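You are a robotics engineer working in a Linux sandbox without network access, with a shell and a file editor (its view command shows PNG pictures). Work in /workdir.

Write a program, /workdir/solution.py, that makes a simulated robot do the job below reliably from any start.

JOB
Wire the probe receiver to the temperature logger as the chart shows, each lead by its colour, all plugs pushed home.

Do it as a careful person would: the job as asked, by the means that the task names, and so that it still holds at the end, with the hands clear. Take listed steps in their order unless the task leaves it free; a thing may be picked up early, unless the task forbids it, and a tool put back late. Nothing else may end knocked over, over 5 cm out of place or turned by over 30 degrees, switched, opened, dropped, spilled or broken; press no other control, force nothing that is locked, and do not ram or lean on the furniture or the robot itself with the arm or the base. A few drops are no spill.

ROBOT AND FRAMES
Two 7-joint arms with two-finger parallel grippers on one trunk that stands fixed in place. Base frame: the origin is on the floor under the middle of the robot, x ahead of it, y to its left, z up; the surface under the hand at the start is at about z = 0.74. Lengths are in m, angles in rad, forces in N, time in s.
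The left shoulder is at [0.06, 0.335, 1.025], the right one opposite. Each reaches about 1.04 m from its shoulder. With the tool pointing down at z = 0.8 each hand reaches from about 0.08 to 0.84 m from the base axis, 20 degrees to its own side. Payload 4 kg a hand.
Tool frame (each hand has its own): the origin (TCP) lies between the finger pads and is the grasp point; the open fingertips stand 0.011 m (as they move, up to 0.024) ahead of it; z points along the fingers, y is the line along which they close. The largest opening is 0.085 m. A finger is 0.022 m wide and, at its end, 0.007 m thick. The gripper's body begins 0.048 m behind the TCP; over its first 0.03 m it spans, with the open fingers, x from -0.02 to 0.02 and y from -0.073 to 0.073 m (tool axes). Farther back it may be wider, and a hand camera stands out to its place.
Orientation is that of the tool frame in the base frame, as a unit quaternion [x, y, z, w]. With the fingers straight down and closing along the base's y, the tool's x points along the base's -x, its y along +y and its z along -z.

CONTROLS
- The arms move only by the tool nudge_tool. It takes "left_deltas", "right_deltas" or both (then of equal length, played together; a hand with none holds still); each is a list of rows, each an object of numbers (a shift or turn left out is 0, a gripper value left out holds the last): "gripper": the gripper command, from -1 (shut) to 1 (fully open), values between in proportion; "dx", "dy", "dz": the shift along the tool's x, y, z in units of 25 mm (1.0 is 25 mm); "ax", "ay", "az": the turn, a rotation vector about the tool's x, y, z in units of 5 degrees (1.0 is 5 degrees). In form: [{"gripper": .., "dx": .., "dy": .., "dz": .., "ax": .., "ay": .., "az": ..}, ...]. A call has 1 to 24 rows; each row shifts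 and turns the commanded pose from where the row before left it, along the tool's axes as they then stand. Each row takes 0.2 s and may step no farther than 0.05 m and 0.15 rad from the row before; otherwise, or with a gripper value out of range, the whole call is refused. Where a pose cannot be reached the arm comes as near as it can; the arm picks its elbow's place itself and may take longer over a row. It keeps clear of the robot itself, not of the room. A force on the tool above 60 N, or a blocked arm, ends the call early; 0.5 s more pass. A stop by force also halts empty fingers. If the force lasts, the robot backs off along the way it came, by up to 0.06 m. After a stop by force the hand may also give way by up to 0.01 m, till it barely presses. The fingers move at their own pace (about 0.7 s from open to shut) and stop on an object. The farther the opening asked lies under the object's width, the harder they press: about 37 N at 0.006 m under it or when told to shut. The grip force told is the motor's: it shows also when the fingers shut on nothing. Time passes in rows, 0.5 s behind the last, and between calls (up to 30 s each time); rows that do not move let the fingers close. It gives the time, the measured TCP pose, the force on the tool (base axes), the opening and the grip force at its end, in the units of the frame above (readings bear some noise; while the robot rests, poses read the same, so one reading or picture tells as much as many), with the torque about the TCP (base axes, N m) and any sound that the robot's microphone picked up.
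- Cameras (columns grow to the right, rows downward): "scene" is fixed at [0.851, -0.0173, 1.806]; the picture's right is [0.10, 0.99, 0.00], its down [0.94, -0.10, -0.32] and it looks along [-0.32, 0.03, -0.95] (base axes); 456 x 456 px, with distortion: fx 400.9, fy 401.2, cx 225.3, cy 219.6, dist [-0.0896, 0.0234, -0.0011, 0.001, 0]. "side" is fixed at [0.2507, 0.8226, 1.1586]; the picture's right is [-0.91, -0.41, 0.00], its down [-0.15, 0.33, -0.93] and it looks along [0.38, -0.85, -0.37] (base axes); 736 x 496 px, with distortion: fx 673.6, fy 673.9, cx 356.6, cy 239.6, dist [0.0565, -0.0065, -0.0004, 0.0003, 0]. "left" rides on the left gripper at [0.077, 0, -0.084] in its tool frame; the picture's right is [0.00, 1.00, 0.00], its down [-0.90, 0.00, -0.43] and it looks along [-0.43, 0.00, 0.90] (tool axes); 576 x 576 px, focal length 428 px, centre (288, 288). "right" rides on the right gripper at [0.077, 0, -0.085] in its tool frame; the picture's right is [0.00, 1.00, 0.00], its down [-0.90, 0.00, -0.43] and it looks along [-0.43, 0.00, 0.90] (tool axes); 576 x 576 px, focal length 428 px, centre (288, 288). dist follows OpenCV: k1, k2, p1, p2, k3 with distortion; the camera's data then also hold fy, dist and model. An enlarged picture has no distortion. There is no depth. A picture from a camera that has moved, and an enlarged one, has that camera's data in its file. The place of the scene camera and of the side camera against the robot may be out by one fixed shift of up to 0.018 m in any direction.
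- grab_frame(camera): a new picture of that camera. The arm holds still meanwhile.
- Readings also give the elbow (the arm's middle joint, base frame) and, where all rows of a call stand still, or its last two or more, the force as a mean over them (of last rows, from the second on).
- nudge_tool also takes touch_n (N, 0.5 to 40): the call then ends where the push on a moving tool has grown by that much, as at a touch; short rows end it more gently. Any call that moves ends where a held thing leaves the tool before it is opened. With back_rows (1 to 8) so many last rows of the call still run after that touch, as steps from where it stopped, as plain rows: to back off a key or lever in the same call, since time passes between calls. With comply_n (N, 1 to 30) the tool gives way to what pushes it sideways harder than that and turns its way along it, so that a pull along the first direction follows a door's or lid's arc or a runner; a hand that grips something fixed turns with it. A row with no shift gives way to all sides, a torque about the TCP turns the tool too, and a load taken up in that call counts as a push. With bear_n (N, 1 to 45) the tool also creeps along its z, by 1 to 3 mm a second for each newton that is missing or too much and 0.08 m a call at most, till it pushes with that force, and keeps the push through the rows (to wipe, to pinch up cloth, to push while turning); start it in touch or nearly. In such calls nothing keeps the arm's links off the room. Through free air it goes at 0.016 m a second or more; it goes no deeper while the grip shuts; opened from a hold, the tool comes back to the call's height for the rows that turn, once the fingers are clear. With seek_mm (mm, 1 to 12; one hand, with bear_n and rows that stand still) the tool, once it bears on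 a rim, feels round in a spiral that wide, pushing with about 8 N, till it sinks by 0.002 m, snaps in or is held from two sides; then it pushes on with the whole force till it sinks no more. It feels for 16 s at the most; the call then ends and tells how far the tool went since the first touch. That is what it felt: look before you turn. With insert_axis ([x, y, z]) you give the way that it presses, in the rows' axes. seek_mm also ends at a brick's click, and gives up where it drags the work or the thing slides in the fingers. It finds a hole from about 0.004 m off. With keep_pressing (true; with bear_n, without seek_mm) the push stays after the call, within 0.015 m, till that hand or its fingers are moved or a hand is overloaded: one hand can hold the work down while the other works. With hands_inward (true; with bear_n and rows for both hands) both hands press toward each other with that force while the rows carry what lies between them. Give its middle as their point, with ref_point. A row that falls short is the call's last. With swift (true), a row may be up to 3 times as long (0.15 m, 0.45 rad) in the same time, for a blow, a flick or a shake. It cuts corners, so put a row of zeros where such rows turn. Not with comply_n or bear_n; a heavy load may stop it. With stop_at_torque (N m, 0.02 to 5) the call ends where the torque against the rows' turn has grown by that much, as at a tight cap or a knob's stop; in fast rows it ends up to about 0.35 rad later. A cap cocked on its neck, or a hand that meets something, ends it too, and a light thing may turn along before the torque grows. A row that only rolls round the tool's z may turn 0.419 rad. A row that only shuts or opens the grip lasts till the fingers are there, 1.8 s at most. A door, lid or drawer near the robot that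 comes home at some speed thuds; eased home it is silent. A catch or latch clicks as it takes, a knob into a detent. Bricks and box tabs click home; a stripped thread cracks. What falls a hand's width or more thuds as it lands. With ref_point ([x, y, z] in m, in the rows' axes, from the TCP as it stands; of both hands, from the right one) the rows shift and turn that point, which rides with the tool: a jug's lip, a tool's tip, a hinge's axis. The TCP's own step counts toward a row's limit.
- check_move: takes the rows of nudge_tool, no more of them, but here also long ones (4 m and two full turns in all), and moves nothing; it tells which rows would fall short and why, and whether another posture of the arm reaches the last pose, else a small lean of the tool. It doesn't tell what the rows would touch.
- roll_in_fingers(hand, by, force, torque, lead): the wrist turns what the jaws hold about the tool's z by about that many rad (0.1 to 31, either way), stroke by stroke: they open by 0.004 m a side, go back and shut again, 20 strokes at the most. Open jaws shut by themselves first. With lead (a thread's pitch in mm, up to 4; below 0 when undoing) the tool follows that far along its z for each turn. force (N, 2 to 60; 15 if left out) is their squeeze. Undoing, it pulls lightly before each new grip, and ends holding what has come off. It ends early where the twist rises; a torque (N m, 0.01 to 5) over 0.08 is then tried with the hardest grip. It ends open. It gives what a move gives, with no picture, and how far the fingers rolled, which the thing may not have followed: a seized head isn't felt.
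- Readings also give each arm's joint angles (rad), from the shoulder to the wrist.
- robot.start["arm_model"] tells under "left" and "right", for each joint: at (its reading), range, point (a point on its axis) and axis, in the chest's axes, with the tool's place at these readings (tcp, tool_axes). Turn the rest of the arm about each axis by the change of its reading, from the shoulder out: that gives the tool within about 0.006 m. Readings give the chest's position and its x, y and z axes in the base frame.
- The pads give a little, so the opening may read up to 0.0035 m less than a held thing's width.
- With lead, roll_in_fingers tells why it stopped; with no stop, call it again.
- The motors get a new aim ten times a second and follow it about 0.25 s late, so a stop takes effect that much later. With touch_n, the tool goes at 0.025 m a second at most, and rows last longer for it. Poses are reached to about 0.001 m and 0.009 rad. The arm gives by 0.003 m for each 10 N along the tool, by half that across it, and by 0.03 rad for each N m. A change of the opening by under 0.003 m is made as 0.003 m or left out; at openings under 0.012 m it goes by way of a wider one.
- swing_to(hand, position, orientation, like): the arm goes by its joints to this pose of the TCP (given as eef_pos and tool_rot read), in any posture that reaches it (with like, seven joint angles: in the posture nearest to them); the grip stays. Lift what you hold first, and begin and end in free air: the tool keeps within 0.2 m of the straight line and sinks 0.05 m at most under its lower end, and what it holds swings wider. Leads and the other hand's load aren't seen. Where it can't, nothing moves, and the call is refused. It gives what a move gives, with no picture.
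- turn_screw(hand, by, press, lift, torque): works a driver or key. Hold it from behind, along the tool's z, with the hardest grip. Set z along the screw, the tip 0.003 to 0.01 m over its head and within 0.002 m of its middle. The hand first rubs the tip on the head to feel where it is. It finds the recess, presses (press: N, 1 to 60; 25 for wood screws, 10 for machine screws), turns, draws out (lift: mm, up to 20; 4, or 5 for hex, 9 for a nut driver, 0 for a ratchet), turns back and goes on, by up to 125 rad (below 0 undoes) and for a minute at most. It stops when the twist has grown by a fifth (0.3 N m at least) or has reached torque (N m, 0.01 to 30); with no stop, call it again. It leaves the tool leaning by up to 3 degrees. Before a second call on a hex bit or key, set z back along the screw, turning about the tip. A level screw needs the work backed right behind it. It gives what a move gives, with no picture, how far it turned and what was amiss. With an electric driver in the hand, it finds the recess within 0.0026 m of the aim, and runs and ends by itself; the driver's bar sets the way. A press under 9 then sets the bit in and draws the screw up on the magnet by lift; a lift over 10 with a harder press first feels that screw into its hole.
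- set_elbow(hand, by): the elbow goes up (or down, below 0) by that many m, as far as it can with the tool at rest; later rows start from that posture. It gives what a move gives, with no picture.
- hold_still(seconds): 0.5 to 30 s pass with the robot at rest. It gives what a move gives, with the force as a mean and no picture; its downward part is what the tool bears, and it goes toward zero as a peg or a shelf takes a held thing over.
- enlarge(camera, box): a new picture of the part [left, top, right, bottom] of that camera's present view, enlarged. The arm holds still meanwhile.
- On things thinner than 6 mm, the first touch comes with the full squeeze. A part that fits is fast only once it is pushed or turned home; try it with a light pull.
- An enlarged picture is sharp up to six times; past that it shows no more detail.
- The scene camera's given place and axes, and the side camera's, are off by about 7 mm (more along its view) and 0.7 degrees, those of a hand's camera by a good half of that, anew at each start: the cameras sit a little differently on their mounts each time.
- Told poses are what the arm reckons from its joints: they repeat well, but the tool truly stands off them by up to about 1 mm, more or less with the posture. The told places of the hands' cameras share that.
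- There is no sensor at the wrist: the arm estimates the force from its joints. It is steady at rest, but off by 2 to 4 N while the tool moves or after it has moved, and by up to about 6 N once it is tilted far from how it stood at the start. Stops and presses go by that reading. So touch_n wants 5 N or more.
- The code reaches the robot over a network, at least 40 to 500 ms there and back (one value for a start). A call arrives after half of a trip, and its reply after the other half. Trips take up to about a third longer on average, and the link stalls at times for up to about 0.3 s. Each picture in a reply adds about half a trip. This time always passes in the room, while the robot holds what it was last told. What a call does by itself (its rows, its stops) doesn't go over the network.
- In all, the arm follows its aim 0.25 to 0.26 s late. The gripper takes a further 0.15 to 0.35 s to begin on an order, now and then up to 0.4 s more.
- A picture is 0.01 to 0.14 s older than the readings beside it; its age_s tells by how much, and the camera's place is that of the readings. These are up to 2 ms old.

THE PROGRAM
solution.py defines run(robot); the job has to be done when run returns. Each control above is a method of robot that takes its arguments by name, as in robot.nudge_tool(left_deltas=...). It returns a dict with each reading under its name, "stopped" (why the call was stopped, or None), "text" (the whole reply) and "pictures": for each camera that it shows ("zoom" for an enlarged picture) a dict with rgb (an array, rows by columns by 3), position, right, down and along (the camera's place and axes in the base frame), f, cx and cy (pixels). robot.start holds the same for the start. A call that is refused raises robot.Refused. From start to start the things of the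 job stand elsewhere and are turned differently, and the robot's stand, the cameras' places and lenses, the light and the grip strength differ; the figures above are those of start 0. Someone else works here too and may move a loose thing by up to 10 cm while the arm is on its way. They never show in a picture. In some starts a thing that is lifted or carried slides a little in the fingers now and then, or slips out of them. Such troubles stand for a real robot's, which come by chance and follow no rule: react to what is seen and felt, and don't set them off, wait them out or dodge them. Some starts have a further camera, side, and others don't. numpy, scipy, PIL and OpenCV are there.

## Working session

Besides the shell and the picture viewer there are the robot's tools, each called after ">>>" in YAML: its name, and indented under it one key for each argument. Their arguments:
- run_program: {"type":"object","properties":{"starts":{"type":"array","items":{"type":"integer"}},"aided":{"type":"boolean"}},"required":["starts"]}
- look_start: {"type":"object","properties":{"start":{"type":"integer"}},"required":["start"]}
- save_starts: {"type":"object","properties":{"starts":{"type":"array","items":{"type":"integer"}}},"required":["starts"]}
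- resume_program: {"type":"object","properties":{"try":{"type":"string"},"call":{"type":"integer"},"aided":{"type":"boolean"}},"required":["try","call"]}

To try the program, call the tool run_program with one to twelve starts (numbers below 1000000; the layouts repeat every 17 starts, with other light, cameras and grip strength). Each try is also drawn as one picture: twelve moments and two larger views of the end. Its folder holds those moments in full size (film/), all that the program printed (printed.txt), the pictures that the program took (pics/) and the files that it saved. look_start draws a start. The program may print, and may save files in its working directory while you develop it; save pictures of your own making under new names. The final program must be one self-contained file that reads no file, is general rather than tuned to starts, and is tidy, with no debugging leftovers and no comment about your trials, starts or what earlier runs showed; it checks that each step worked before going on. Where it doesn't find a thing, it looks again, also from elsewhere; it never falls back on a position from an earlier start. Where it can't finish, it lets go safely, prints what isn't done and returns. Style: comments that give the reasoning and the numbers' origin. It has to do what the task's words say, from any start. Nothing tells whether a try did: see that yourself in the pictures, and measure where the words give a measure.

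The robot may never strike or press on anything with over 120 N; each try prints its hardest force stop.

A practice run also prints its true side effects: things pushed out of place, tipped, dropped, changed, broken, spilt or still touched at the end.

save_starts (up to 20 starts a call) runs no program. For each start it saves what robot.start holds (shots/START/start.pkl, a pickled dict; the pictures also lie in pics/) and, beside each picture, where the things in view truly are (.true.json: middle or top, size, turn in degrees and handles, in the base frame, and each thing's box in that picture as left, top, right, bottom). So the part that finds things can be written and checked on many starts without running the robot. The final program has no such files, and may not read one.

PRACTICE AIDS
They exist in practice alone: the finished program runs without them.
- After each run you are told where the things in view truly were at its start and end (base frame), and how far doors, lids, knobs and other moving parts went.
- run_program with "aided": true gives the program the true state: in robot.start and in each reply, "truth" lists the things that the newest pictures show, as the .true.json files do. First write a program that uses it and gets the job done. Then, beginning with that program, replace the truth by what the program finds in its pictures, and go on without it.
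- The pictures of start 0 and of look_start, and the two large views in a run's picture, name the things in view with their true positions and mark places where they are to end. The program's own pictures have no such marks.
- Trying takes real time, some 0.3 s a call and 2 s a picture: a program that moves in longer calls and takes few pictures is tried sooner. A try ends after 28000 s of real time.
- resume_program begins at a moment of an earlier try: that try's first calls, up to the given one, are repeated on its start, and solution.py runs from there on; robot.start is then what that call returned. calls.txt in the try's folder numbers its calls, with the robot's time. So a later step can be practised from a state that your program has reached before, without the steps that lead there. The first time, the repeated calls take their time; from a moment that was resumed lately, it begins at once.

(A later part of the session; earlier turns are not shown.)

```bash
cd /workdir && cat src/n_job.py
```

```text
# ---------------------------------------------------------------- the job

# The left hand serves the receiver from its left end, as the chart stands behind it, and the right hand the logger
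# from the front. Headings are in degrees: at the sockets from the box's own, at the station from the robot's.
BOX = {"left": "receiver", "right": "logger"}
SOCKET_HEADING = {"left": 90, "right": 180}
STATION_HEADING = {"left": 78, "right": 184}
# The headings between which a hand can hold a hanging lead without meeting the other arm, and its lean there.
HOLDING = {"left": (-100, 10, -10), "right": (110, 210, 0)}
# With its rolling joints at zero an arm can turn the hand equally far either way.
POSTURE = [0, 0.44, 0, 1.24, 0, 1.07, 0]
EMPTY = 0.009  # fingers closer than this hold no plug, which is 0.014 m wide
LOOPS_Z = TABLE_Z + 0.2  # the wired leads arch up to about 0.18 m over the table
Grasp = namedtuple("Grasp", "doubt hand plug crosswise")


class Trouble(Exception):
    """A step did not work out."""


class Caught(Exception):
    """A hand cannot move any more without dragging the boxes along."""


def rest_pose(hand):
    """Clear of everything, with the camera on the hand's own half of the table."""
    return eye_pose(np.array([0.68, 0.31 * SIDE[hand], TABLE_Z]), 0, -22, 0.45)


class Job:
    def __init__(self, robot):
        self.robot, self.arms = robot, Arms(robot)
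        self.bench = None
        self.station = None  # the place on the table over which leads are handed over
        self.colour = None  # of the lead in hand
        self.tried = []  # where picks of this lead began
        self.takers = []  # the hands that have tried to take its hanging plug
        self.held = {}  # {hand: its plug, in the tool's frame}
        self.snapped = set()  # the hands whose plugs were heard to snap in
        self.offsets = {hand: [np.zeros(3)] for hand in HANDS}  # where pins went in, from where the sockets were seen
        self.done = []  # DEV

    def go(self, paths, slack=0.002, **options):
        """Moves, and raises Trouble unless the hands end within `slack` of their goals with their plugs."""
        arrived = self.arms.move(paths, **options)
        if any(self.arms.width(hand) < EMPTY for hand in self.held):
            raise Trouble("a plug left the fingers")
        if self.arms.reading["stopped"]:
            raise Trouble("a move was stopped")
        if not arrived and any(self.arms.miss(hand, path[-1]) > slack for hand, path in paths.items()):
            raise Trouble("a pose is out of reach")

    def park(self, hands):
        self.go({hand: [rest_pose(hand)] for hand in hands}, slack=np.inf, opening=WIDE_OPEN)
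        # Rows let the elbow drift, which would in the end run a joint into its stop.
        for hand in hands:
            if abs(np.subtract(self.arms.reading[hand + "_joint angles"], POSTURE)).max() > 0.3:
                self.arms.swing(hand, rest_pose(hand), POSTURE)

    # ---- looking over the bench

    def survey(self, shift):
        """Measures both rows of sockets and the cameras' mounts, and reads the chart; `shift` varies the views."""
        arms, z, rings = self.arms, TABLE_Z + BOX_HEIGHT, []

        def sight(hand, pose):
            self.go({hand: [within_reach(hand, pose)]}, slack=0.1)
            view = arms.look(hand)
            rings.extend(find_rings(view, middle[:2] - (0.18, 0.3), middle[:2] + (0.18, 0.3), z))
            return view

        # The first pictures say roughly where to look; failing that, it is the middle of the arms' reach.
        first = [View(self.robot.start["pictures"][hand], arms.cameras[hand]) for hand in HANDS]
        seen = [ring for view in first for ring in find_rings(view, (0.4, -0.35), (0.85, 0.35), z)]
        places = [ring.place for ring in seen if ring.box == "logger"]
        middle = (np.median(places, 0) + [0.02, 0, 0] if len(places) > 3 else np.array([0.6, 0, z])) + shift
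        for hand in HANDS:
            arms.swing(hand, rest_pose(hand), POSTURE)
        tops = [sight("left", eye_pose(middle, 0, -10, 0.33 + np.linalg.norm(shift)))]
        rows = {box: whole_row([ring for ring in rings if ring.box == box]) for box in BOX.values()}
        if None in rows.values():
            raise Trouble("a row of sockets is not wholly in view")
        # Views at different headings and leans tell a mounting error from the boxes' place.
        middle = (rows["logger"].centre + rows["receiver"].centre) / 2
        tops.append(sight("left", eye_pose(middle, 90, 0, 0.30)))
        sight("left", eye_pose(middle, 90, LEAN, 0.24))
        self.park(["left"])
        tops.append(sight("right", eye_pose(middle, 20, -20, 0.32)))
        tops.append(sight("right", eye_pose(middle, 100, -8, 0.30)))
        sight("right", eye_pose(middle, 180, 0, 0.30))
        # Two views of the chart, so that the fingers hide no line in both.
        charts = [sight("right", (middle + [-0.09, y, 0.18] + shift / 2, tool_axes(180, LEAN + 3))) for y in (0, -0.07)]
        sight("right", eye_pose(middle, 180, LEAN, 0.24))
        self.turn_back(middle)
        rows = adjust(rings, rows, list(arms.cameras.values()))
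        log("ROWS", [(r.centre.tolist(), float(r.yaw)) for r in rows.values()], "MOUNT", [c.mount.tolist() for c in arms.cameras.values()])  # DEV
        if not sightings_agree(rings, rows):
            raise Trouble("a box was moved between the views")
        for view in tops + charts:
            view.correct()
        lines = [line for view in charts for line in chart_lines(view, rows["receiver"])]
        wiring = read_chart(lines, {box: [socket_labels(view, rows[box], box) for view in tops] for box in rows})
        log(wiring)  # DEV
        if wiring is None:
            raise Trouble("the chart cannot be read")
        prints = {box: np.median([top_print(view, rows[box], box) for view in tops], 0) for box in rows}
        self.bench = Bench(rows, prints, wiring)

    def turn_back(self, middle):
        """Takes the right hand halfway between its rest and its views from the front, where it has room to turn."""
        self.go({"right": [within_reach("right", eye_pose(middle - [0.05, 0.15, 0], 100, 0, 0.36))]}, slack=0.1)

    def look_at_boxes(self):
        """Finds the boxes anew with the left hand's camera; with a lead in the hands, the right one keeps near."""
        look = within_reach("left", eye_pose(self.bench.middle, 90, 5, 0.4))
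        paths = {"left": [look]}
        if self.held:
            paths["right"] = [(look[0] + [-0.17, -0.12, -0.02], tool_axes(175, LEAN))]
        self.go(paths, slack=0.05, step=0.025)
        self.bench.follow(self.arms.look("left"))

    def overview(self):
        """Parks the hands and gives their pictures, after making sure where the boxes stand."""
        self.park(HANDS)
        views = [self.arms.look(hand) for hand in HANDS]
        if not self.bench.unmoved(views):
            self.look_at_boxes()
            self.park(["left"])
        return views

    def show(self, what, plug):  # DEV
        t = [x for x in self.arms.last_truth or [] if x["name"] == self.colour + " plug"]  # DEV
        t = min(t, key=lambda x: np.linalg.norm(x["centre"] - plug.centre), default=None)  # DEV
        mid = plug.centre + 0.003 * plug.axis  # DEV
        log(what, self.colour, plug.centre, plug.axis, "tilt %.1f roll %.0f score %.2f" % (np.degrees(np.arccos(-plug.axis[2])), azimuth(plug.axes[:, 0]) % 90, plug.score), t and ("TRUE", ((mid - t["centre"]) * 1000).round(1), t["yaw"], t.get("tilt")))  # DEV

    def fault(self, name, hand=None):  # DEV
        if not FAULTS or (self.colour, "once") in self.__dict__.setdefault("faulted", []):  # DEV
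            return False  # DEV
        seed = int(self.robot.start["left_eef_pos"][0] * 1e4)  # DEV
        what = FAULTS[(seed + len(self.done)) % len(FAULTS)].split()  # DEV
        if what[0] != name:  # DEV
            return False  # DEV
        self.faulted.append((self.colour, "once"))  # DEV
        hand = what[1] if what[1:] else hand  # DEV
        log("FAULT", self.arms.reading["clock"], what, hand)  # DEV
        if hand:  # DEV
            self.arms.grip([hand], 0.03)  # DEV
            self.robot.hold_still(seconds=0.5)  # DEV
            self.arms.grip([hand], 0)  # DEV
            raise Trouble("injected slip")  # DEV
        return True  # DEV

    # ---- picking a lead up

    def grasps(self, plug):
        """The possible ways to pick a plug up, each with a measure of what speaks against it."""
        if plug.score < SEEN or self.bench.clearance(plug.centre) < 0.005:
            return
        failures = sum(np.linalg.norm(plug.centre - place) < 0.015 for place in self.tried)
        for crosswise in (False, True):
            pose = pick_pose(plug, crosswise)
            hand = min(HANDS, key=lambda hand: np.linalg.norm(reach(hand, pose)))
            arm, room = reach(hand, pose), self.bench.room(pose)
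            # The wrist cannot bend far enough to come from behind a plug that points at its shoulder.
            if room > 0 and 0.3 < np.linalg.norm(arm) < 0.72 and (crosswise or unit(arm) @ plug.axis > -0.2):
                # A crosswise hold costs a second hand-over; 0.01 m of room or a score of 0.75 counts as much.
                doubt = 0.3 * crosswise + 30 * max(0.02 - room, 0) + 2 * max(0.9 - plug.score, 0)
                doubt += 0.25 * failures + 2.5 * np.linalg.norm(self.bench.berth(pose))
                yield Grasp(doubt, hand, plug, crosswise)

    def find(self):
        """The best grasp on the lead; while there is only a doubtful one, the table's edges are searched too."""
        left, right = self.overview()
        self.station = self.bench.free_station()
        plugs = lying_plugs(left, self.colour, (0.3, 0), (1.05, 0.65))
        plugs += lying_plugs(right, self.colour, (0.3, -0.65), (1.05, 0))
        further = [(0.42, 0.1), (0.42, -0.1), (0.85, 0.38), (0.85, -0.38), (0.45, 0.38), (0.45, -0.38)]
        while True:
            grasps = sorted((grasp for plug in plugs for grasp in self.grasps(plug)), key=lambda grasp: grasp.doubt)
            for g in grasps[:4]:  # DEV
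                if g.plug.score > 0.5: self.show("LYING %.2f %s %s room %.3f" % (g.doubt, g.hand, "cross" if g.crosswise else "along", self.bench.room(pick_pose(g.plug, g.crosswise))), g.plug)  # DEV
            if grasps and (grasps[0].doubt < 0.7 or not further):
                return grasps[0]
            if not further:
                raise Trouble("no plug of the lead is to be seen")
            x, y = further.pop(0)
            hand = "left" if y > 0 else "right"
            self.go({hand: [eye_pose(np.array([x, y, TABLE_Z]), 0, -25 if x > 0.6 else -10, 0.4)]}, slack=0.1)
            plugs += lying_plugs(self.arms.look(hand), self.colour, (x - 0.25, y - 0.27), (x + 0.25, y + 0.27))
            self.park([hand])

    def pick(self):
        arms = self.arms
        _, hand, plug, crosswise = self.find()
        self.tried.append(plug.centre)
        if self.fault("moved"):  # DEV
            plug = Plug(plug.centre + [-0.03, 0.05 * SIDE[hand], 0], plug.axes)  # DEV
        # Near wired leads the hand comes down wide of them and slides in low, so that no finger enters a loop.
        wide = self.bench.berth(pick_pose(plug, crosswise))
        log("   berth", wide)  # DEV
        above = shifted(backed(pick_pose(plug, crosswise), 0.05), 0.04 * UP + wide)
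        self.go({hand: [shifted(above, 0.12 * UP), above]}, slack=0.02, opening=0.04)
        plug = fit_lying(arms.look(hand, plug.centre), plug, self.colour, spread=(-0.004, 0, 0.004))
        self.show("CLOSE", plug)  # DEV
        if plug.score < SEEN:
            raise Trouble("the plug is no longer there")
        pose = pick_pose(plug, crosswise)
        # 5 mm of play a side covers the plug's place and still keeps neighbouring cords out of the jaws.
        self.go({hand: [shifted(pose, 0.025 * UP + wide), shifted(pose, 0.02 * UP)]}, step=0.015, opening=0.024)
        self.go({hand: [pose]}, step=0.004, touch_n=10)
        arms.grip([hand], 0)
        if abs(arms.width(hand) - 2 * BODY[0]) > 0.0015:
            raise Trouble("the fingers missed the plug")
        self.held[hand] = plug.into(arms.pose(hand))
        free = shifted(pose, self.bench.way_out(plug))
        if self.bench.room(free) < 0.005:
            free = pose
        log("   way out", free[0] - pose[0])  # DEV
        # From 0.016 m up the fingers pass over other plugs.
        path = [shifted(pose, 0.016 * UP), shifted(free, 0.03 * UP), shifted(free, 0.05 * UP + self.bench.berth(free))]
        self.go({hand: path}, slack=0.02, step=0.012)
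        if not crosswise:
            self.measure_held(hand)

    def measure_held(self, hand):
        pose = self.arms.pose(hand)
        view = self.arms.look(hand, self.held[hand].out_of(pose).centre, 0.036)
        self.held[hand] = fit_held(view, pose, self.held[hand], self.colour)
        held = self.held[hand]  # DEV
        log("HELD", hand, "in tool", (held.centre * 1000).round(1), "tip", (held.tip * 1000).round(1), "angle %.1f" % lean_of(held), "clear %.1f" % (1000 * (BODY[2] - (FINGER_CORNERS[1] - held.centre) @ held.axis)), "score %.2f" % held.score, "width", self.arms.width(hand), fit_for_socket(held))  # DEV

    # ---- handing the other plug over

    def hang_over(self, hand, place, axes):
        """Hangs the lead with its free pin 0.03 m over that place; gives the pose in which the pin would touch."""
        held, (position, now) = self.held[hand], self.arms.pose(hand)
        touching, upright = hanging_pose(held, axes, place), tool_axes(yaw_of(now))
        high = touching[0][2] + 0.09  # the free pin then clears the plugs that stand in the boxes
        # The hand is set upright before it turns: leaning outward, its wrist would be out of reach.
        if position[2] > LOOPS_Z:
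            self.go({hand: [(np.r_[touching[0][:2], min(position[2], high)], upright)]}, slack=0.05, step=0.02)
        elif np.linalg.norm((position - place)[:2]) < 0.12:
            self.go({hand: [(touching[0] - 0.06 * UP, upright)]}, slack=0.02, step=0.02)
        else:
            # It is lifted over its own middle, so that it drags nothing along, and carried round the boxes.
            # Far out, the hand has to tilt for the arm to reach that height.
            x, y, _ = position - 0.17 * held.out_of((position, now)).axis
            x, y = np.clip(x, 0.52, 0.8), SIDE[hand] * max(SIDE[hand] * y, 0.2)
            tilt = turn([0, -2.7 * max(x - 0.58, 0), 0])
            top = within_reach(hand, (np.array([x, y, high]), tilt @ upright))
            self.go({hand: [shifted(top, -0.15 * UP), top]}, slack=0.02, step=0.025)
            self.robot.grab_frame(camera="scene")  # DEV
            self.fault("lift", hand)  # DEV
            corner = np.array([place[0] + 0.04, SIDE[hand] * max(0.22, SIDE[hand] * place[1]), high])
            self.go({hand: [(corner, axes), shifted(touching, 0.09 * UP)]}, slack=0.02, step=0.02)
< truncated lines 259-482 >
...ow(*self.bench.rows[box].centre + [-0.02, 0.055, 0], self.bench.rows[box].yaw + 8)  # DEV
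        if not self.skim_in(wary=True):
            self.rise()
            self.look_at_boxes()
            self.skim_in(wary=False)
        for hand in HANDS:
            self.measure_held(hand)
        if not all(map(fit_for_socket, self.held.values())):
            raise Trouble("a plug has slid in the fingers")
        for hand in HANDS:
            self.enter(hand)

    def push_home(self, hand):
        """Raises the push in steps up to the 45 N that a plug may take, until it is home or slides in the fingers."""
        arms, given = self.arms, np.zeros(3)
        for force in (13, 18, 23, 28, 33, 39, 45):
            # The snap comes 3 mm short of the bottom, so one more step follows it.
            last = hand in self.snapped
            # A leaning hand is thrust sideways by its own push; giving way keeps the box from sliding.
            aside = 0.0005 * arms.force(hand) * [1, 1, 0]
            given += aside
            self.press(hand, force, aside)
            self.note("PUSH %d" % force, hand)  # DEV
            # The pin is 0.014 m long; what seems to go beyond that is sliding.
            if last or self.pin(hand)[2] < -0.017:
                break
        # The arm has given by 0.15 mm a newton at least. A light push stays, so that the plug is never pulled.
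        arms.move({hand: [shifted(arms.pose(hand), 0.00015 * (force - 4) * UP - given)]})
        self.press(hand, 4)
        self.note("RELAX", hand)  # DEV

    def note(self, what, hand):  # DEV
        r = self.arms.reading  # DEV
        log(what, hand, r["clock"], "tip", (self.pin(hand) * 1000).round(1), "F", r[hand + "_wrist_force"], "grip", r[hand + "_grip_force"], "SNAP" if "snap" in r["text"] else "", r["stopped"] or "")  # DEV

    def release(self, hand):
        """Lets go of a standing plug; opened by 0.026 m, the fingers still pass between the neighbouring ones."""
        self.held.pop(hand, None)
        self.arms.grip([hand], 0.026)
        self.go({hand: [backed(self.arms.pose(hand), 0.04)]}, slack=0.02, step=0.012)

    def confirm_home(self, hand):
        """Looks at a released plug; while it stands proud, it is gripped afresh and pushed again."""
        arms, socket = self.arms, self.socket(hand)
        # The gap is seen to about 1 mm; a plug that has been pushed twice gets the benefit of the doubt.
        for allowed in (0.0013, 0.002, HOME_GAP, HOME_GAP):
            plug, gap = fit_seated(arms.look(hand, socket + BODY[2] * UP), socket, self.colour)
            log("SEATED", hand, "gap %.1f score %.2f" % (gap * 1000, plug.score), ((plug.centre - socket) * 1000).round(1), hand in self.snapped)  # DEV
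            if plug.score < SEEN:
                # Where cords hide the plug, its snap has to tell; before that it stands 3 mm proud.
                gap = 0 if hand in self.snapped else 0.003
                plug = Plug.along(socket + (BODY[2] + gap) * UP, -UP, heading(0))
            if gap < allowed:
                return
            self.go({hand: [hold_pose(plug, heading(yaw_of(arms.pose(hand)[1])))]}, step=0.008)
            arms.grip([hand], 0)
            if arms.width(hand) > EMPTY:
                self.held[hand] = plug.into(arms.pose(hand))
                self.snapped.discard(hand)
                self.push_home(hand)
            self.release(hand)

    def seat(self, hand):
        self.push_home(hand)
        self.release(hand)
        self.attempt(self.confirm_home, hand)

    def leave(self, hand, **options):
        """Takes an empty hand out the way it came; tells whether it got away, and if not returns to where it was."""
        # The new loop leans on the left hand, which therefore first steps aside.
        begin, aside = self.arms.pose(hand), (hand == "left") * 0.03 * self.bench.rows["receiver"].ahead
        clear, out = shifted(backed(begin, 0.015), aside + 0.01 * UP), heading(yaw_of(begin[1]))
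        self.arms.move({hand: [clear, shifted(clear, 0.06 * out + 0.02 * UP)]}, step=0.012, **options)
        held_back = self.arms.reading["stopped"]
        log("LEAVE", hand, self.colour, self.arms.reading["clock"], self.arms.pose(hand)[0] - begin[0], self.arms.force(hand), held_back)  # DEV
        if held_back: self.robot.grab_frame(camera="scene")  # DEV
        self.go({hand: [begin if held_back else shifted(clear, 0.07 * out + 0.1 * UP)]}, slack=0.03, step=0.02)
        return not held_back

    def lift_loop(self):
        """Lifts the new loop off the left hand's knuckle by its logger end; tells whether that hand then got away."""
        hovering, front = self.socket_pose("right", 0.03), 0.05 * heading(self.socket_heading("right"))
        # That high, the cord passes over the knuckle; the plugs are then under 0.2 m apart, so it is not taut.
        lifted = shifted(hovering, front + 0.06 * UP - 0.02 * self.bench.rows["logger"].left)
        self.go({"right": [hovering, lifted]}, slack=0.04, step=(0.006, 0.012))
        self.robot.grab_frame(camera="scene")  # DEV
        free = self.leave("left", touch_n=10)
        self.go({"right": [shifted(hovering, front), hovering]}, slack=0.004, step=0.012)
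        self.sight_socket("right")
        self.measure_held("right")
        self.enter("right")
        return free

    def seat_plugs(self):
        """Pushes both plugs home, the left one first, and takes the hands away.

        The loop may have fallen behind a knuckle of the left hand. So that hand leaves while the other plug can
        still be lifted, and stops at a pull of 6 N: clear of the force reading's error, too little to drag a box.
        """
        self.bench.wired.append(self.colour)
        self.seat("left")
        free = self.leave("left", touch_n=6) or self.lift_loop()
        self.seat("right")
        self.leave("right")
        if not free:
            raise Caught(f"the {self.colour} lead is caught on the left hand")
        # Each hand is back on its own side before it turns, or the wrists would meet.
        self.go({"left": [(np.array([0.6, 0.25, 1.02]), tool_axes(70, 10))],
                 "right": [(np.array([0.48, -0.22, 1.02]), tool_axes(120, 10))]}, slack=0.05)
        self.robot.grab_frame(camera="scene")  # DEV

    # ---- when something goes wrong

    def attempt(self, step, *arguments):
        """Tells whether a step worked."""
        try:
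            step(*arguments)
            return True
        except (Trouble, self.robot.Refused) as trouble:  # DEV
            log("TROUBLE", self.arms.reading["clock"], step.__name__, trouble)  # DEV
            self.troubles = getattr(self, "troubles", 0) + 1  # DEV
            if self.troubles > 30:  # DEV
                raise SystemExit("too many troubles")  # DEV
            return False  # DEV
        except (Trouble, self.robot.Refused):
            return False

    def withdraw(self, hand):
        """Opens an empty hand and takes it to its own side: round a hanging lead if there is one, else upward."""
        arms = self.arms
        arms.grip([hand], 0.035)
        pose, (side, gate) = backed(arms.pose(hand), 0.04), self.way_in(hand)
        under_other = arms.pose(OTHER[hand])[0][2] > pose[0][2] + 0.1
        if self.held and under_other and np.linalg.norm((pose[0] - self.station)[:2]) < 0.15:
            path = [pose, shifted(pose, 0.04 * heading(yaw_of(pose[1]))), gate, side]
        else:
            up = shifted(pose, max(LOOPS_Z + 0.04 - pose[0][2], 0) * UP)
            path = [pose, shifted(up, [0, 0.05 * SIDE[hand], 0]), (np.r_[side[0][:2], up[0][2]], side[1])]
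        self.go({hand: path}, slack=np.inf, step=0.025)

    def regroup(self, at_boxes=False):
        """Notes what is still held, takes empty hands out of the way and a held lead clear of the boxes."""
        arms = self.arms
        for hand in HANDS:  # DEV
            arms.look(hand)  # DEV
        self.robot.grab_frame(camera="scene")  # DEV
        if self.held:
            arms.grip(self.held, 0)
            self.held = {hand: plug for hand, plug in self.held.items() if arms.width(hand) > EMPTY}
        for hand in HANDS:
            if hand not in self.held and arms.miss(hand, rest_pose(hand)) > 0.02:
                self.withdraw(hand)
                self.park([hand])
        if at_boxes and len(self.held) == 2:
            self.rise()
            self.carry_to_front()
        elif at_boxes and self.held:
            # Straight up by the lead's length, which draws its loose end out from between the loops.
            (hand,) = self.held
            position, axes = arms.pose(hand)
            self.go({hand: [within_reach(hand, (np.r_[position[:2], LOOPS_Z + 0.3], axes))]}, slack=0.1, step=0.015)
            self.robot.grab_frame(camera="scene")  # DEV

    def let_go(self):
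        """Leaves the lead on the table and the hands empty."""
        if len(self.held) == 2:
            self.attempt(self.put_down, "left")
            self.attempt(self.regroup)
        if len(self.held) == 1:
            self.attempt(self.lay_down, *self.held)
        self.held = {}
        self.attempt(self.regroup)

    # ---- the whole

    def next_step(self, failures):
        """(step, argument...) for the lead as it is now held; after three failures, a step back for a fresh hold."""
        stuck = failures >= 3
        if not self.held:
            return (self.pick,)
        if len(self.held) == 1:
            (holder,) = self.held
            return (self.lay_down, holder) if stuck else (self.take_hanging, OTHER[holder])
        poor = [hand for hand in self.held if stuck or not fit_for_socket(self.held[hand])]
        return (self.put_down, poor[0]) if poor else (self.set_in,)

    def wire(self, colour):
        """Three steps do it when all goes well; 20 leave room for several fresh beginnings."""
        self.colour, self.tried, self.takers = colour, [], []
        failures = 0
        for _ in range(20):
            self.save()  # DEV
            step = self.next_step(failures)
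            log("STEP", self.arms.reading["clock"], step[0].__name__, step[1:])  # DEV
            at_boxes, hands = step == (self.set_in,), len(self.held)
            if self.attempt(*step):
                failures = 0
                if at_boxes:
                    if not self.attempt(self.seat_plugs):
                        self.held = {}
                        self.attempt(self.regroup)
                    return
                continue
            if not self.attempt(self.regroup, at_boxes):
                self.attempt(self.regroup, at_boxes)
            # After a slip, the step that follows is a new one and has not failed yet.
            failures = failures + 1 if len(self.held) == hands else 0
            if failures > 4:
                break
        self.let_go()

    def wire_all(self):
        """From right to left along the receiver, so that the left hand always leans over empty sockets."""
        bench, failures = self.bench, 0
        # A lead that would not go gets a second turn, when no other lies in its way any more. After three
        # failures running something is amiss that further handling would only make worse.
        for colour in 2 * sorted(bench.wiring, key=lambda colour: -bench.wiring[colour]["receiver"]):
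            if colour not in bench.wired and failures < 3:
                log("=====", colour, self.arms.reading["clock"])  # DEV
                self.wire(colour)
                self.done.append(colour)  # DEV
                failures = 0 if colour in bench.wired else failures + 1

    def inspect(self, missing):
        """Strikes each (colour, box) that is seen home off the list; a plug that loops hide shows in another view."""
        self.overview()
        middle = self.bench.middle
        self.turn_back(middle)
        for y, yaw in ((-0.06, 180), (0.06, 180), (0, 150), (0, 200)):
            self.go({"right": [within_reach("right", eye_pose(middle + [0, y, 0], yaw, 20, 0.32))]}, slack=0.1)
            view = self.arms.look("right")
            for colour, box in list(missing):
                plug, gap = fit_seated(view, self.bench.socket(colour, box), colour)
                log("FINAL", colour, box, "gap %.1f score %.2f" % (1000 * gap, plug.score))  # DEV
                if plug.score > CLEARLY_SEEN and gap < HOME_GAP:
                    missing.remove((colour, box))
            if not missing:
                break
        self.turn_back(middle)

    def run(self):
        shifts = np.array([[0, 0, 0], [-1, 1, 0], [1, -1, 0], [-1, -1, 0], [1.5, 1.5, 0]]) * 0.04
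        if self.restore(): shifts = []  # DEV
        for shift in shifts:
            if self.attempt(self.survey, shift):
                break
            self.attempt(self.park, HANDS)
        if self.bench is None:
            print("Not done: no lead is wired, as the sockets or the chart could not be made out.")
            return
        try:
            self.wire_all()
        except Caught as caught:
            print(f"Not done: {caught}, and only these are plugged in: {', '.join(self.bench.wired)}.")
            return
        missing = [(colour, box) for colour in self.bench.wiring for box in BOX.values()]
        self.save()  # DEV
        self.attempt(self.inspect, missing)
        self.attempt(self.park, HANDS)
        for colour, box in missing:
            print(f"Not done: the {colour} plug is not seen home in the {box}.")
        if not missing:
            print("All leads are wired as the chart shows.")

    def save(self):  # DEV
        import pickle  # DEV
        b = self.bench  # DEV
        state = dict(rows={k: (*r.centre, r.yaw) for k, r in b.rows.items()}, wiring=b.wiring, prints=b.prints, station=self.station, done=self.done,  # DEV
                     held={h: (p.centre, p.axes, p.score) for h, p in self.held.items()}, cameras={h: (c.gain, c.mount) for h, c in self.arms.cameras.items()})  # DEV
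        pickle.dump(state, open("state_%.1f.pkl" % self.arms.reading["clock"], "wb"))  # DEV
        log("STATE", "%.1f" % self.arms.reading["clock"], list(self.held))  # DEV

    def restore(self):  # DEV
        import pickle  # DEV
        if self.robot.start["clock"] == 0:  # DEV
            return False  # DEV
        state = pickle.loads(RESUME)  # DEV
        self.bench = Bench({b: Row(*v) for b, v in state["rows"].items()}, state["prints"], state["wiring"])  # DEV
        self.station, self.done, self.bench.wired = state["station"], state["done"], list(state["done"])  # DEV
        self.held = {h: Plug(*v) for h, v in state["held"].items()}  # DEV
        for h, (gain, mount) in state["cameras"].items():  # DEV
            self.arms.cameras[h].gain, self.arms.cameras[h].mount = gain, mount  # DEV
        return True  # DEV


def run(robot):
    if robot.start["clock"] > 0:  # DEV
        robot.start["pictures"] = {h: {"rgb": np.ones((576, 576, 3))} for h in HANDS}  # DEV
    Job(robot).run()
```

```bash
cd /workdir && sed -n 255,486p src/n_job.py
```

```text
            self.robot.grab_frame(camera="scene")  # DEV
            self.fault("lift", hand)  # DEV
            corner = np.array([place[0] + 0.04, SIDE[hand] * max(0.22, SIDE[hand] * place[1]), high])
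            self.go({hand: [(corner, axes), shifted(touching, 0.09 * UP)]}, slack=0.02, step=0.02)
        self.go({hand: [shifted(touching, 0.03 * UP)]}, slack=0.01, step=0.02)
        self.fault("station", hand)  # DEV
        return touching

    def holding_axes(self, hand, turned):
        """The holder's axes at a hand-over. A twisted cord curls round the fingers once it is plugged in."""
        if abs(lean_of(self.held[hand])) > 70:
            # A crosswise hold is given up before that, so only room for the other hand counts.
            return tool_axes(40 * SIDE[hand] * np.sign(self.held[hand].axis[0]) + turned)
        # Bending a straight cord into an arch mirrors the heading of its one end in the arch's plane.
        plane = azimuth(self.socket("left") - self.socket("right"))
        yaw = STATION_HEADING[OTHER[hand]] + 2 * plane - sum(self.socket_heading(each) for each in HANDS)
        low, high, lean = HOLDING[hand]
        return tool_axes(np.clip(np.clip(wrap(yaw - 10, (low + high) / 2), low, high) + turned, low, high), lean)

    def way_in(self, hand):
        """From a hand's own side to the station, passing wide of a lead that hangs there."""
        gate = self.station + 0.16 * heading(90 if hand == "left" else 228) + 0.16 * UP
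        return [(self.station + [0.03, 0.22 * SIDE[hand], 0.2], tool_axes(STATION_HEADING[hand] - 30, 10)),
                (gate, tool_axes(STATION_HEADING[hand], 15))]

    def sight_hanging(self, hand, touching):
        """Stills the lead that the other hand holds, and measures its free plug from two sides."""
        arms, expected = self.arms, self.station + 0.055 * UP
        look = eye_pose(expected, STATION_HEADING[hand] + 17, 30, 0.24)
        self.go({hand: self.way_in(hand) + [look]}, slack=0.05, opening=WIDE_OPEN)
        # The table stops the swinging, and a lift of under 0.01 m a second does not set it off again.
        lift = [shifted(touching, rise * UP) for rise in (-0.03, -0.02, 0.01, 0.028)]
        self.go({OTHER[hand]: lift}, step=(0.02, 0.005, 0.0015, 0.003))
        guess = find_hanging(arms.look(hand, expected, 0.085), self.colour, expected)
        if guess is None or guess.score < SEEN:
            raise Trouble("the hanging plug is not to be seen")
        self.show("GUESS", guess)  # DEV
        first = arms.look(hand, guess.centre)
        self.go({hand: [eye_pose(guess.centre, STATION_HEADING[hand] - 17, 32, 0.23)]}, slack=0.05)
        plug = fit_hanging([first, arms.look(hand, guess.centre)], guess, self.colour)
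        self.show("HANG", plug)  # DEV
        # A kinked cord may tilt it; past 55 degrees it more likely lies on something.
        if plug.score < SEEN or -plug.axis[2] < np.cos(np.radians(55)):
            raise Trouble("the plug does not hang free")
        return plug

    def take_hanging(self, hand):
        """Takes the free plug in the hold that it needs for a socket."""
        arms, holder = self.arms, OTHER[hand]
        # At each new try the lead is turned, so that a kinked end shows another side.
        turned = (0, 45, -45)[self.takers.count(hand) % 3]
        self.takers.append(hand)
        plug = self.sight_hanging(hand, self.hang_over(holder, self.station, self.holding_axes(holder, turned)))

        def askew(yaw):
            # The pads turn the square plug flat, which twists the cord, and so does a change of heading.
            return abs(wrap(4 * (azimuth(plug.axes[:, 0]) - yaw))) / 4 + 0.4 * abs(yaw - STATION_HEADING[hand])

        for yaw in sorted(STATION_HEADING[hand] + np.arange(-24, 25, 6), key=askew):
            # The hand keeps nearer its usual lean than a tilted plug would have it: upright it would meet the cord.
            toward = np.degrees(np.arcsin(plug.axis @ heading(yaw)))
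            pose = hold_pose(plug, heading(yaw), LEAN + np.clip(toward - 8, 0, 10) + np.clip(toward + 20, -8, 0))
            path = [shifted(pose, 0.05 * heading(yaw) + 0.02 * UP), shifted(pose, 0.03 * heading(yaw)), pose]
            room = min((pose[0] + HULL @ pose[1].T)[:, 2].min() - TABLE_Z, *map(self.bench.room, path))
            log("   room %.3f" % room)  # DEV
            if room > 0.008 and arms.can_move({hand: path}):
                break
        else:
            raise Trouble("the hanging plug is out of reach")
        log("   yaw", yaw, "askew", askew(yaw), "toward", toward)  # DEV
        self.go({hand: path[:2]}, opening=0.04)
        self.go({hand: [pose]}, step=0.01)
        arms.grip([hand], 0)
        # Caught by its corners the plug reads up to 0.02 m, until it turns flat.
        if not 0.011 < arms.width(hand) < 0.02:
            raise Trouble("the fingers missed the plug")
        held = plug.into(arms.pose(hand))
        self.held[hand] = Plug.along(held.centre * [1, 0, 1], held.axis * [1, 0, 1], np.array([0, 1.0, 0]))
        self.measure_held(hand)
        self.fault("holder", holder)  # DEV

    def put_down(self, hand):
        """Lets go of one plug just above the table, while the other hand keeps its end with little slack."""
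        arms, keeper = self.arms, OTHER[hand]
        pose, out = arms.pose(hand), np.array([0, SIDE[hand], 0])
        # A plug that hangs at the cord's full length is low already.
        if pose[0][2] > arms.pose(keeper)[0][2] - 0.15:
            low = over_table((self.station + 0.13 * out, pose[1]), 0.02)
            above = np.r_[low[0][:2], min(pose[0][2], low[0][2] + 0.19)], low[1]
            aside = self.station - 0.06 * out + 0.1 * UP, tool_axes(STATION_HEADING[keeper], LEAN)
            first = arms.pose(keeper)[0] + 0.025 * UP, aside[1]
            paths = {hand: [shifted(pose, 0.03 * out), above, low], keeper: [first, aside, aside]}
            self.go(paths, slack=0.02, step=0.025)
        del self.held[hand]
        self.withdraw(hand)

    def lay_down(self, hand):
        """Lays the lead out across the station, the free plug first, and lets go of it."""
        out = np.array([0, SIDE[hand], 0])
        axes = laying_axes(self.held[hand], azimuth(-out))
        self.hang_over(hand, self.station + 0.15 * out, axes)
        end = over_table((self.station - 0.15 * out, axes), 0.005)
        path = [shifted(end, 0.14 * out + 0.2 * UP), shifted(end, 0.04 * out + 0.04 * UP), end]
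        self.go({hand: path}, slack=0.02, step=(0.02, 0.02, 0.01))
        # Held by this plug the lead could not be handed over, so the next pick is to prefer the other.
        self.tried.append(self.held.pop(hand).out_of(end).centre)
        self.arms.grip([hand], 0.03)
        self.go({hand: [shifted(end, 0.05 * UP), shifted(end, 0.22 * UP + 0.15 * out)]}, slack=0.05, step=0.025)
        self.robot.grab_frame(camera="scene")  # DEV

    # ---- plugging in

    def socket(self, hand):
        return self.bench.socket(self.colour, BOX[hand])

    def socket_heading(self, hand):
        """Square to the box, or turned toward the shoulder if the arm is too short to hover 0.185 m over it so."""
        for yaw in self.bench.rows[BOX[hand]].yaw + SOCKET_HEADING[hand] + np.arange(0, 36, 5):
            hovering = self.socket(hand) + 0.185 * UP + 0.012 * heading(yaw), tool_axes(yaw, LEAN)
            if np.linalg.norm(reach(hand, hovering)) < 0.72:
                break
        return yaw

    def socket_pose(self, hand, height):
        """The pin upright, that high over its socket. Earlier pins tell by how much this hand's aim is off."""
        axes = tool_axes(self.socket_heading(hand), lean_of(self.held[hand]))
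        return self.socket(hand) + np.median(self.offsets[hand], 0) + height * UP - axes @ self.held[hand].tip, axes

    def pin(self, hand):
        """Where the pin's tip is, from the middle of its socket."""
        return self.held[hand].out_of(self.arms.pose(hand)).tip - self.socket(hand)

    def carry_to_front(self):
        """Both plugs side by side over the station, above the height of the loops."""
        self.go({"right": [(self.station + [0.01, -0.05, 0.215], tool_axes(175, LEAN))],
                 "left": [(self.station + [0.085, 0.09, 0.215], tool_axes(STATION_HEADING["left"], LEAN))]},
                slack=0.02, step=0.02)

    def lanes(self):
        """The way to the sockets in three stages: before the logger, at its socket, and at both sockets."""
        logger = self.bench.rows["logger"]
        # At 0.03 m the pins clear the bodies of other plugs, and the fingers pass under the loops.
        ends = {hand: self.socket_pose(hand, 0.03) for hand in HANDS}
        # The right one starts 0.1 m before its socket, or as far as the folding of its elbow allows.
        fronts = [length * heading(self.socket_heading("right")) for length in np.linspace(0.1, 0, 6)]
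        within = (front for front in fronts if np.linalg.norm(reach("right", shifted(ends["right"], front))) > 0.26)
        front = next(within, fronts[-1])
        gate = shifted(ends["right"], front)
        # The left plug keeps above the loops and within 0.2 m of the right one, which leaves the cord its bends.
        span, over = self.socket("left") - self.socket("right"), 0.11 * UP
        escort = shifted(ends["left"], front - span + 0.11 * logger.ahead + 0.06 * logger.left + over)
        sides = [length * heading(self.socket_heading("left")) for length in np.linspace(0.07, 0, 8)]
        side = next((side for side in sides if np.linalg.norm(span + side + over) < 0.2), sides[-1])
        return ({"left": [escort], "right": [shifted(gate, 0.1 * UP)]},
                {"left": [escort, shifted(ends["left"], side + over)], "right": [gate, ends["right"]]},
                {"left": [shifted(ends["left"], side), ends["left"]], "right": [ends["right"]] * 2})

    def sight_socket(self, hand):
        """Corrects a row by the ring that the hand is bound for; tells whether the ring is there."""
        rows, box, socket = self.bench.rows, BOX[hand], self.socket(hand)
        rings = find_rings(self.arms.look(hand, socket, 0.05), socket[:2] - 0.03, socket[:2] + 0.03, socket[2])
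        log("RING", hand, [(r.box, ((r.place - socket) * 1000).round(1)) for r in rings])  # DEV
        for ring in rings:
            if ring.box == box and np.linalg.norm(ring.place - socket) < 0.007:
                rows[box] = Row(*rows[box].centre + ring.place - socket, rows[box].yaw)
                return True
        return False

    def skim_in(self, wary):
        """Brings the plugs over their sockets; if `wary`, it gives up where a socket is not seen in its place.

        They come in low and level and push loops aside: fingers that come from above get inside a loop, and
        drag the box along as they leave.
        """
        for stage, hand in enumerate(("right", "left")):
            self.go(self.lanes()[stage], slack=0.004, step=0.018)
            self.fault("lane%d" % stage)  # DEV
            if not self.sight_socket(hand) and wary:
                return False
        self.go(self.lanes()[2], step=0.018)
        self.robot.grab_frame(camera="scene")  # DEV
        self.fault("lane2")  # DEV
        for hand in HANDS:
            self.sight_socket(hand)
        return True

    def rise(self):
        """Takes both pins straight up to 0.14 m over the boxes, slowly at first as they may be in their holes."""
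        paths = {hand: [shifted(self.arms.pose(hand), up * UP) for up in (0.02, 0.14 - self.pin(hand)[2])]
                 for hand in HANDS}
        self.go(paths, slack=0.02, step=(0.006, 0.025))

    def press(self, hand, force, aside=(0, 0, 0), rows=5, **options):
        """Shifts `aside`, then bears straight down with that force, which stays on; notes if the plug snaps in."""
        pose = self.arms.pose(hand)
        self.arms.nudge({hand: [row_between(pose, shifted(pose, aside))] + [{}] * (rows - 1)}, bear_n=force,
                        insert_axis=[float(v) for v in pose[1].T @ -UP], **options)
        if "snap" in self.arms.reading["text"]:
            self.snapped.add(hand)

    def enter(self, hand):
        """Sets the pin into its hole as far as a light push takes it; after a miss it feels for the hole."""
        for options in ({}, {"seek_mm": 5}, {"seek_mm": 5}):
            self.go({hand: [self.socket_pose(hand, 0.008), self.socket_pose(hand, 0.002)]}, step=(0.008, 0.003))
            # 9 N is clear of the force reading's error and too little to turn the plug in the fingers.
            self.press(hand, 9, rows=8, **options)
            self.note("ENTER", hand)  # DEV
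            # On the ring the pin seems to sink by 2 mm at most, as the pads give; at 0.019 m the fingers meet the box.
            if self.pin(hand)[2] < -0.022:
                raise Trouble("the box is not where it was seen")
            if self.pin(hand)[2] < -0.003:
                self.offsets[hand].append(np.clip(self.pin(hand), -0.003, 0.003) * [1, 1, 0])
                return
            self.press(hand, 1)
            self.go({hand: [shifted(self.arms.pose(hand), 0.015 * UP)]}, step=0.005)
            self.measure_held(hand)
            if not fit_for_socket(self.held[hand]):
                break
        raise Trouble("a pin did not find its hole")

    def set_in(self):
        """Sets both pins into their holes before either is pushed home: that cannot be undone on a loose box."""
        self.snapped.clear()
        self.carry_to_front()
        self.fault("front")  # DEV
        if self.fault("rows"):  # DEV
            box = ("logger", "receiver")[len(self.done) % 2]  # DEV
            self.bench.rows[box] = Row(*self.bench.rows[box].centre + [-0.02, 0.055, 0], self.bench.rows[box].yaw + 8)  # DEV
        if not self.skim_in(wary=True):
            self.rise()
            self.look_at_boxes()
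            self.skim_in(wary=False)
```

```bash
cd /workdir && cat fs.sh; ./fs.sh $(ls runs | grep ^041_) 2>&1 | cut -c1-220; grep FINAL runs/041_start27/trace.txt
```

```text
#!/bin/sh
# one line per lead: faults, steps and troubles
for d in "$@"; do echo "## $d $(tail -1 runs/$d/calls.txt | cut -d' ' -f2) | $(tr '\n' ' ' < runs/$d/printed.txt | cut -c1-160)"
python - "$d" <<'P'
import sys,re
S={'a plug left the fingers':'lost','a move was stopped':'stop','a pose is out of reach':'reach','injected slip':'inj','no plug of the lead is to be seen':'noplug','the plug is no longer there':'gone','the fingers missed the plug':'miss','the hanging plug is not to be seen':'unseen','the plug does not hang free':'notfree','a plug has slid in the fingers':'slid','a pin did not find its hole':'hole','the hanging plug is out of reach':'far'}
o=''
for l in open(f'runs/{sys.argv[1]}/trace.txt'):
    p=l.split()
    if not p: continue
    if p[0]=='=====': o+='\n %s@%d '%(p[1],float(p[2]))
    if p[0]=='STEP': o+={'pick':'P','take_hanging':'t','put_down':'p','lay_down':'l','set_in':'s'}[p[2]]
    if p[0]=='FAULT': o+='<%s@%d>'%(re.sub(r"[\[\]',]",'',' '.join(p[2:-1])),float(p[1]))
    if p[0]=='TROUBLE' and 'inject' not in l:
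        m=' '.join(p[3:]); o+='(%s%s@%d)'%('' if p[2] in('pick','take_hanging','put_down','lay_down','set_in') else p[2]+':',S.get(m,m[:30]),float(p[1]))
    if p[0]=='NOTE' and 'thud' in l: o+='*'
print('\n'.join(x[:int(__import__('os').environ.get('W',230))] for x in o.split('\n') if x))
P
done
## 041_start17 939.0 | All leads are wired as the chart shows. 
 green@46 Pts
 yellow@153 Pts
 white@282 Pts
 blue@409 Ptpts
 purple@564 Pts
 orange@673 Pts
 red@786 Pts
## 041_start18 962.1 | All leads are wired as the chart shows. 
 green@49 Pts
 yellow@152 Ptpts
 white@288 Pts
 blue@412 Ptpts
 purple@577 Pts
 orange@693 Pts
 red@830 Pts
## 041_start19 1012.2 | All leads are wired as the chart shows. 
 green@51 Pts
 yellow@170 Pts
 white@288 Pts
 blue@418 Pts
 purple@539 Pts
 orange@657 Pts
 red@779 Ptpts
## 041_start21 1071.6 | All leads are wired as the chart shows. 
 green@57 Pts
 yellow@184 Pts
 white@322 Pts
 blue@467 Pts
 purple@594 Pts
 orange@734 Ptpts
 red@910 Pts
## 041_start22 982.2 | All leads are wired as the chart shows. 
 green@48 Pts
 yellow@165 Pts
 white@287 Pts
 blue@408 Pts
 purple@524 Ptpts
 orange@670 Ptpts
 red@839 Pts
## 041_start23 933.5 | All leads are wired as the chart shows. 
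 green@48 Pts
 yellow@154 Pts
 white@259 Pts
 blue@371 Pts
 purple@480 Ptpts
 orange@622 Ptpts
 red@771 Pts
## 041_start24 953.1 | All leads are wired as the chart shows. 
 green@45 Pts
 yellow@153 Ptpts
 white@293 Pts
 blue@410 Ptpts
 purple@559 Pts
 orange@673 Ptpts
 red@817 Pts
## 041_start25 927.6 | All leads are wired as the chart shows. 
 green@50 Pts
 yellow@156 Pts
 white@273 Pts
 blue@389 Pts
 purple@499 Ptpts
 orange@640 Ptpts
 red@787 Pts
## 041_start26 1038.5 | All leads are wired as the chart shows. 
 green@47 Pts
 yellow@154 Pts
 white@290 Pts
 blue@408 Ptpts
 purple@599 Pts
 orange@710 Ptpts
 red@858 Ptpts
## 041_start27 1271.9 | Not done: the purple plug is not seen home in the logger. 
 green@55 Pts
 yellow@184 Pts
 white@317 Pts(hole@443)pts
 blue@561 Ptpts
 purple@740 Pts
 orange@875 Ptpts
 red@1083 Pts
## 041_start49 1073.3 | All leads are wired as the chart shows. 
 green@51 Pts
 yellow@171 Pts
 white@311 Pts
 blue@446 Ptpts
 purple@623 Pts
 orange@754 Pts
 red@883 Ptpts
## 041_start66 964.1 | All leads are wired as the chart shows. 
 green@46 Pts
 yellow@151 Pts
 white@265 Pts
 blue@379 Ptpts
 purple@532 Ptpts
 orange@676 Pts
 red@791 Ptpts
FINAL blue receiver gap -0.4 score 0.98
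FINAL blue logger gap 1.7 score 0.93
FINAL green receiver gap 0.4 score 0.95
FINAL green logger gap 3.1 score 0.93
FINAL orange receiver gap -0.6 score 0.97
FINAL orange logger gap 0.5 score 0.41
FINAL purple receiver gap 0.1 score 0.65
FINAL purple logger gap 3.0 score 0.94
FINAL red receiver gap -0.8 score 0.85
FINAL red logger gap 1.1 score 0.96
FINAL white receiver gap 0.3 score 0.76
FINAL white logger gap 1.1 score 0.94
FINAL yellow receiver gap 1.0 score 0.84
FINAL yellow logger gap 3.5 score 0.93
FINAL green logger gap 2.0 score 0.95
FINAL orange logger gap 1.1 score 0.95
FINAL purple receiver gap 0.4 score 0.95
FINAL purple logger gap 2.7 score 0.94
FINAL yellow logger gap 2.1 score 0.96
FINAL purple logger gap 2.6 score 0.94
FINAL purple logger gap 3.5 score 0.92
```

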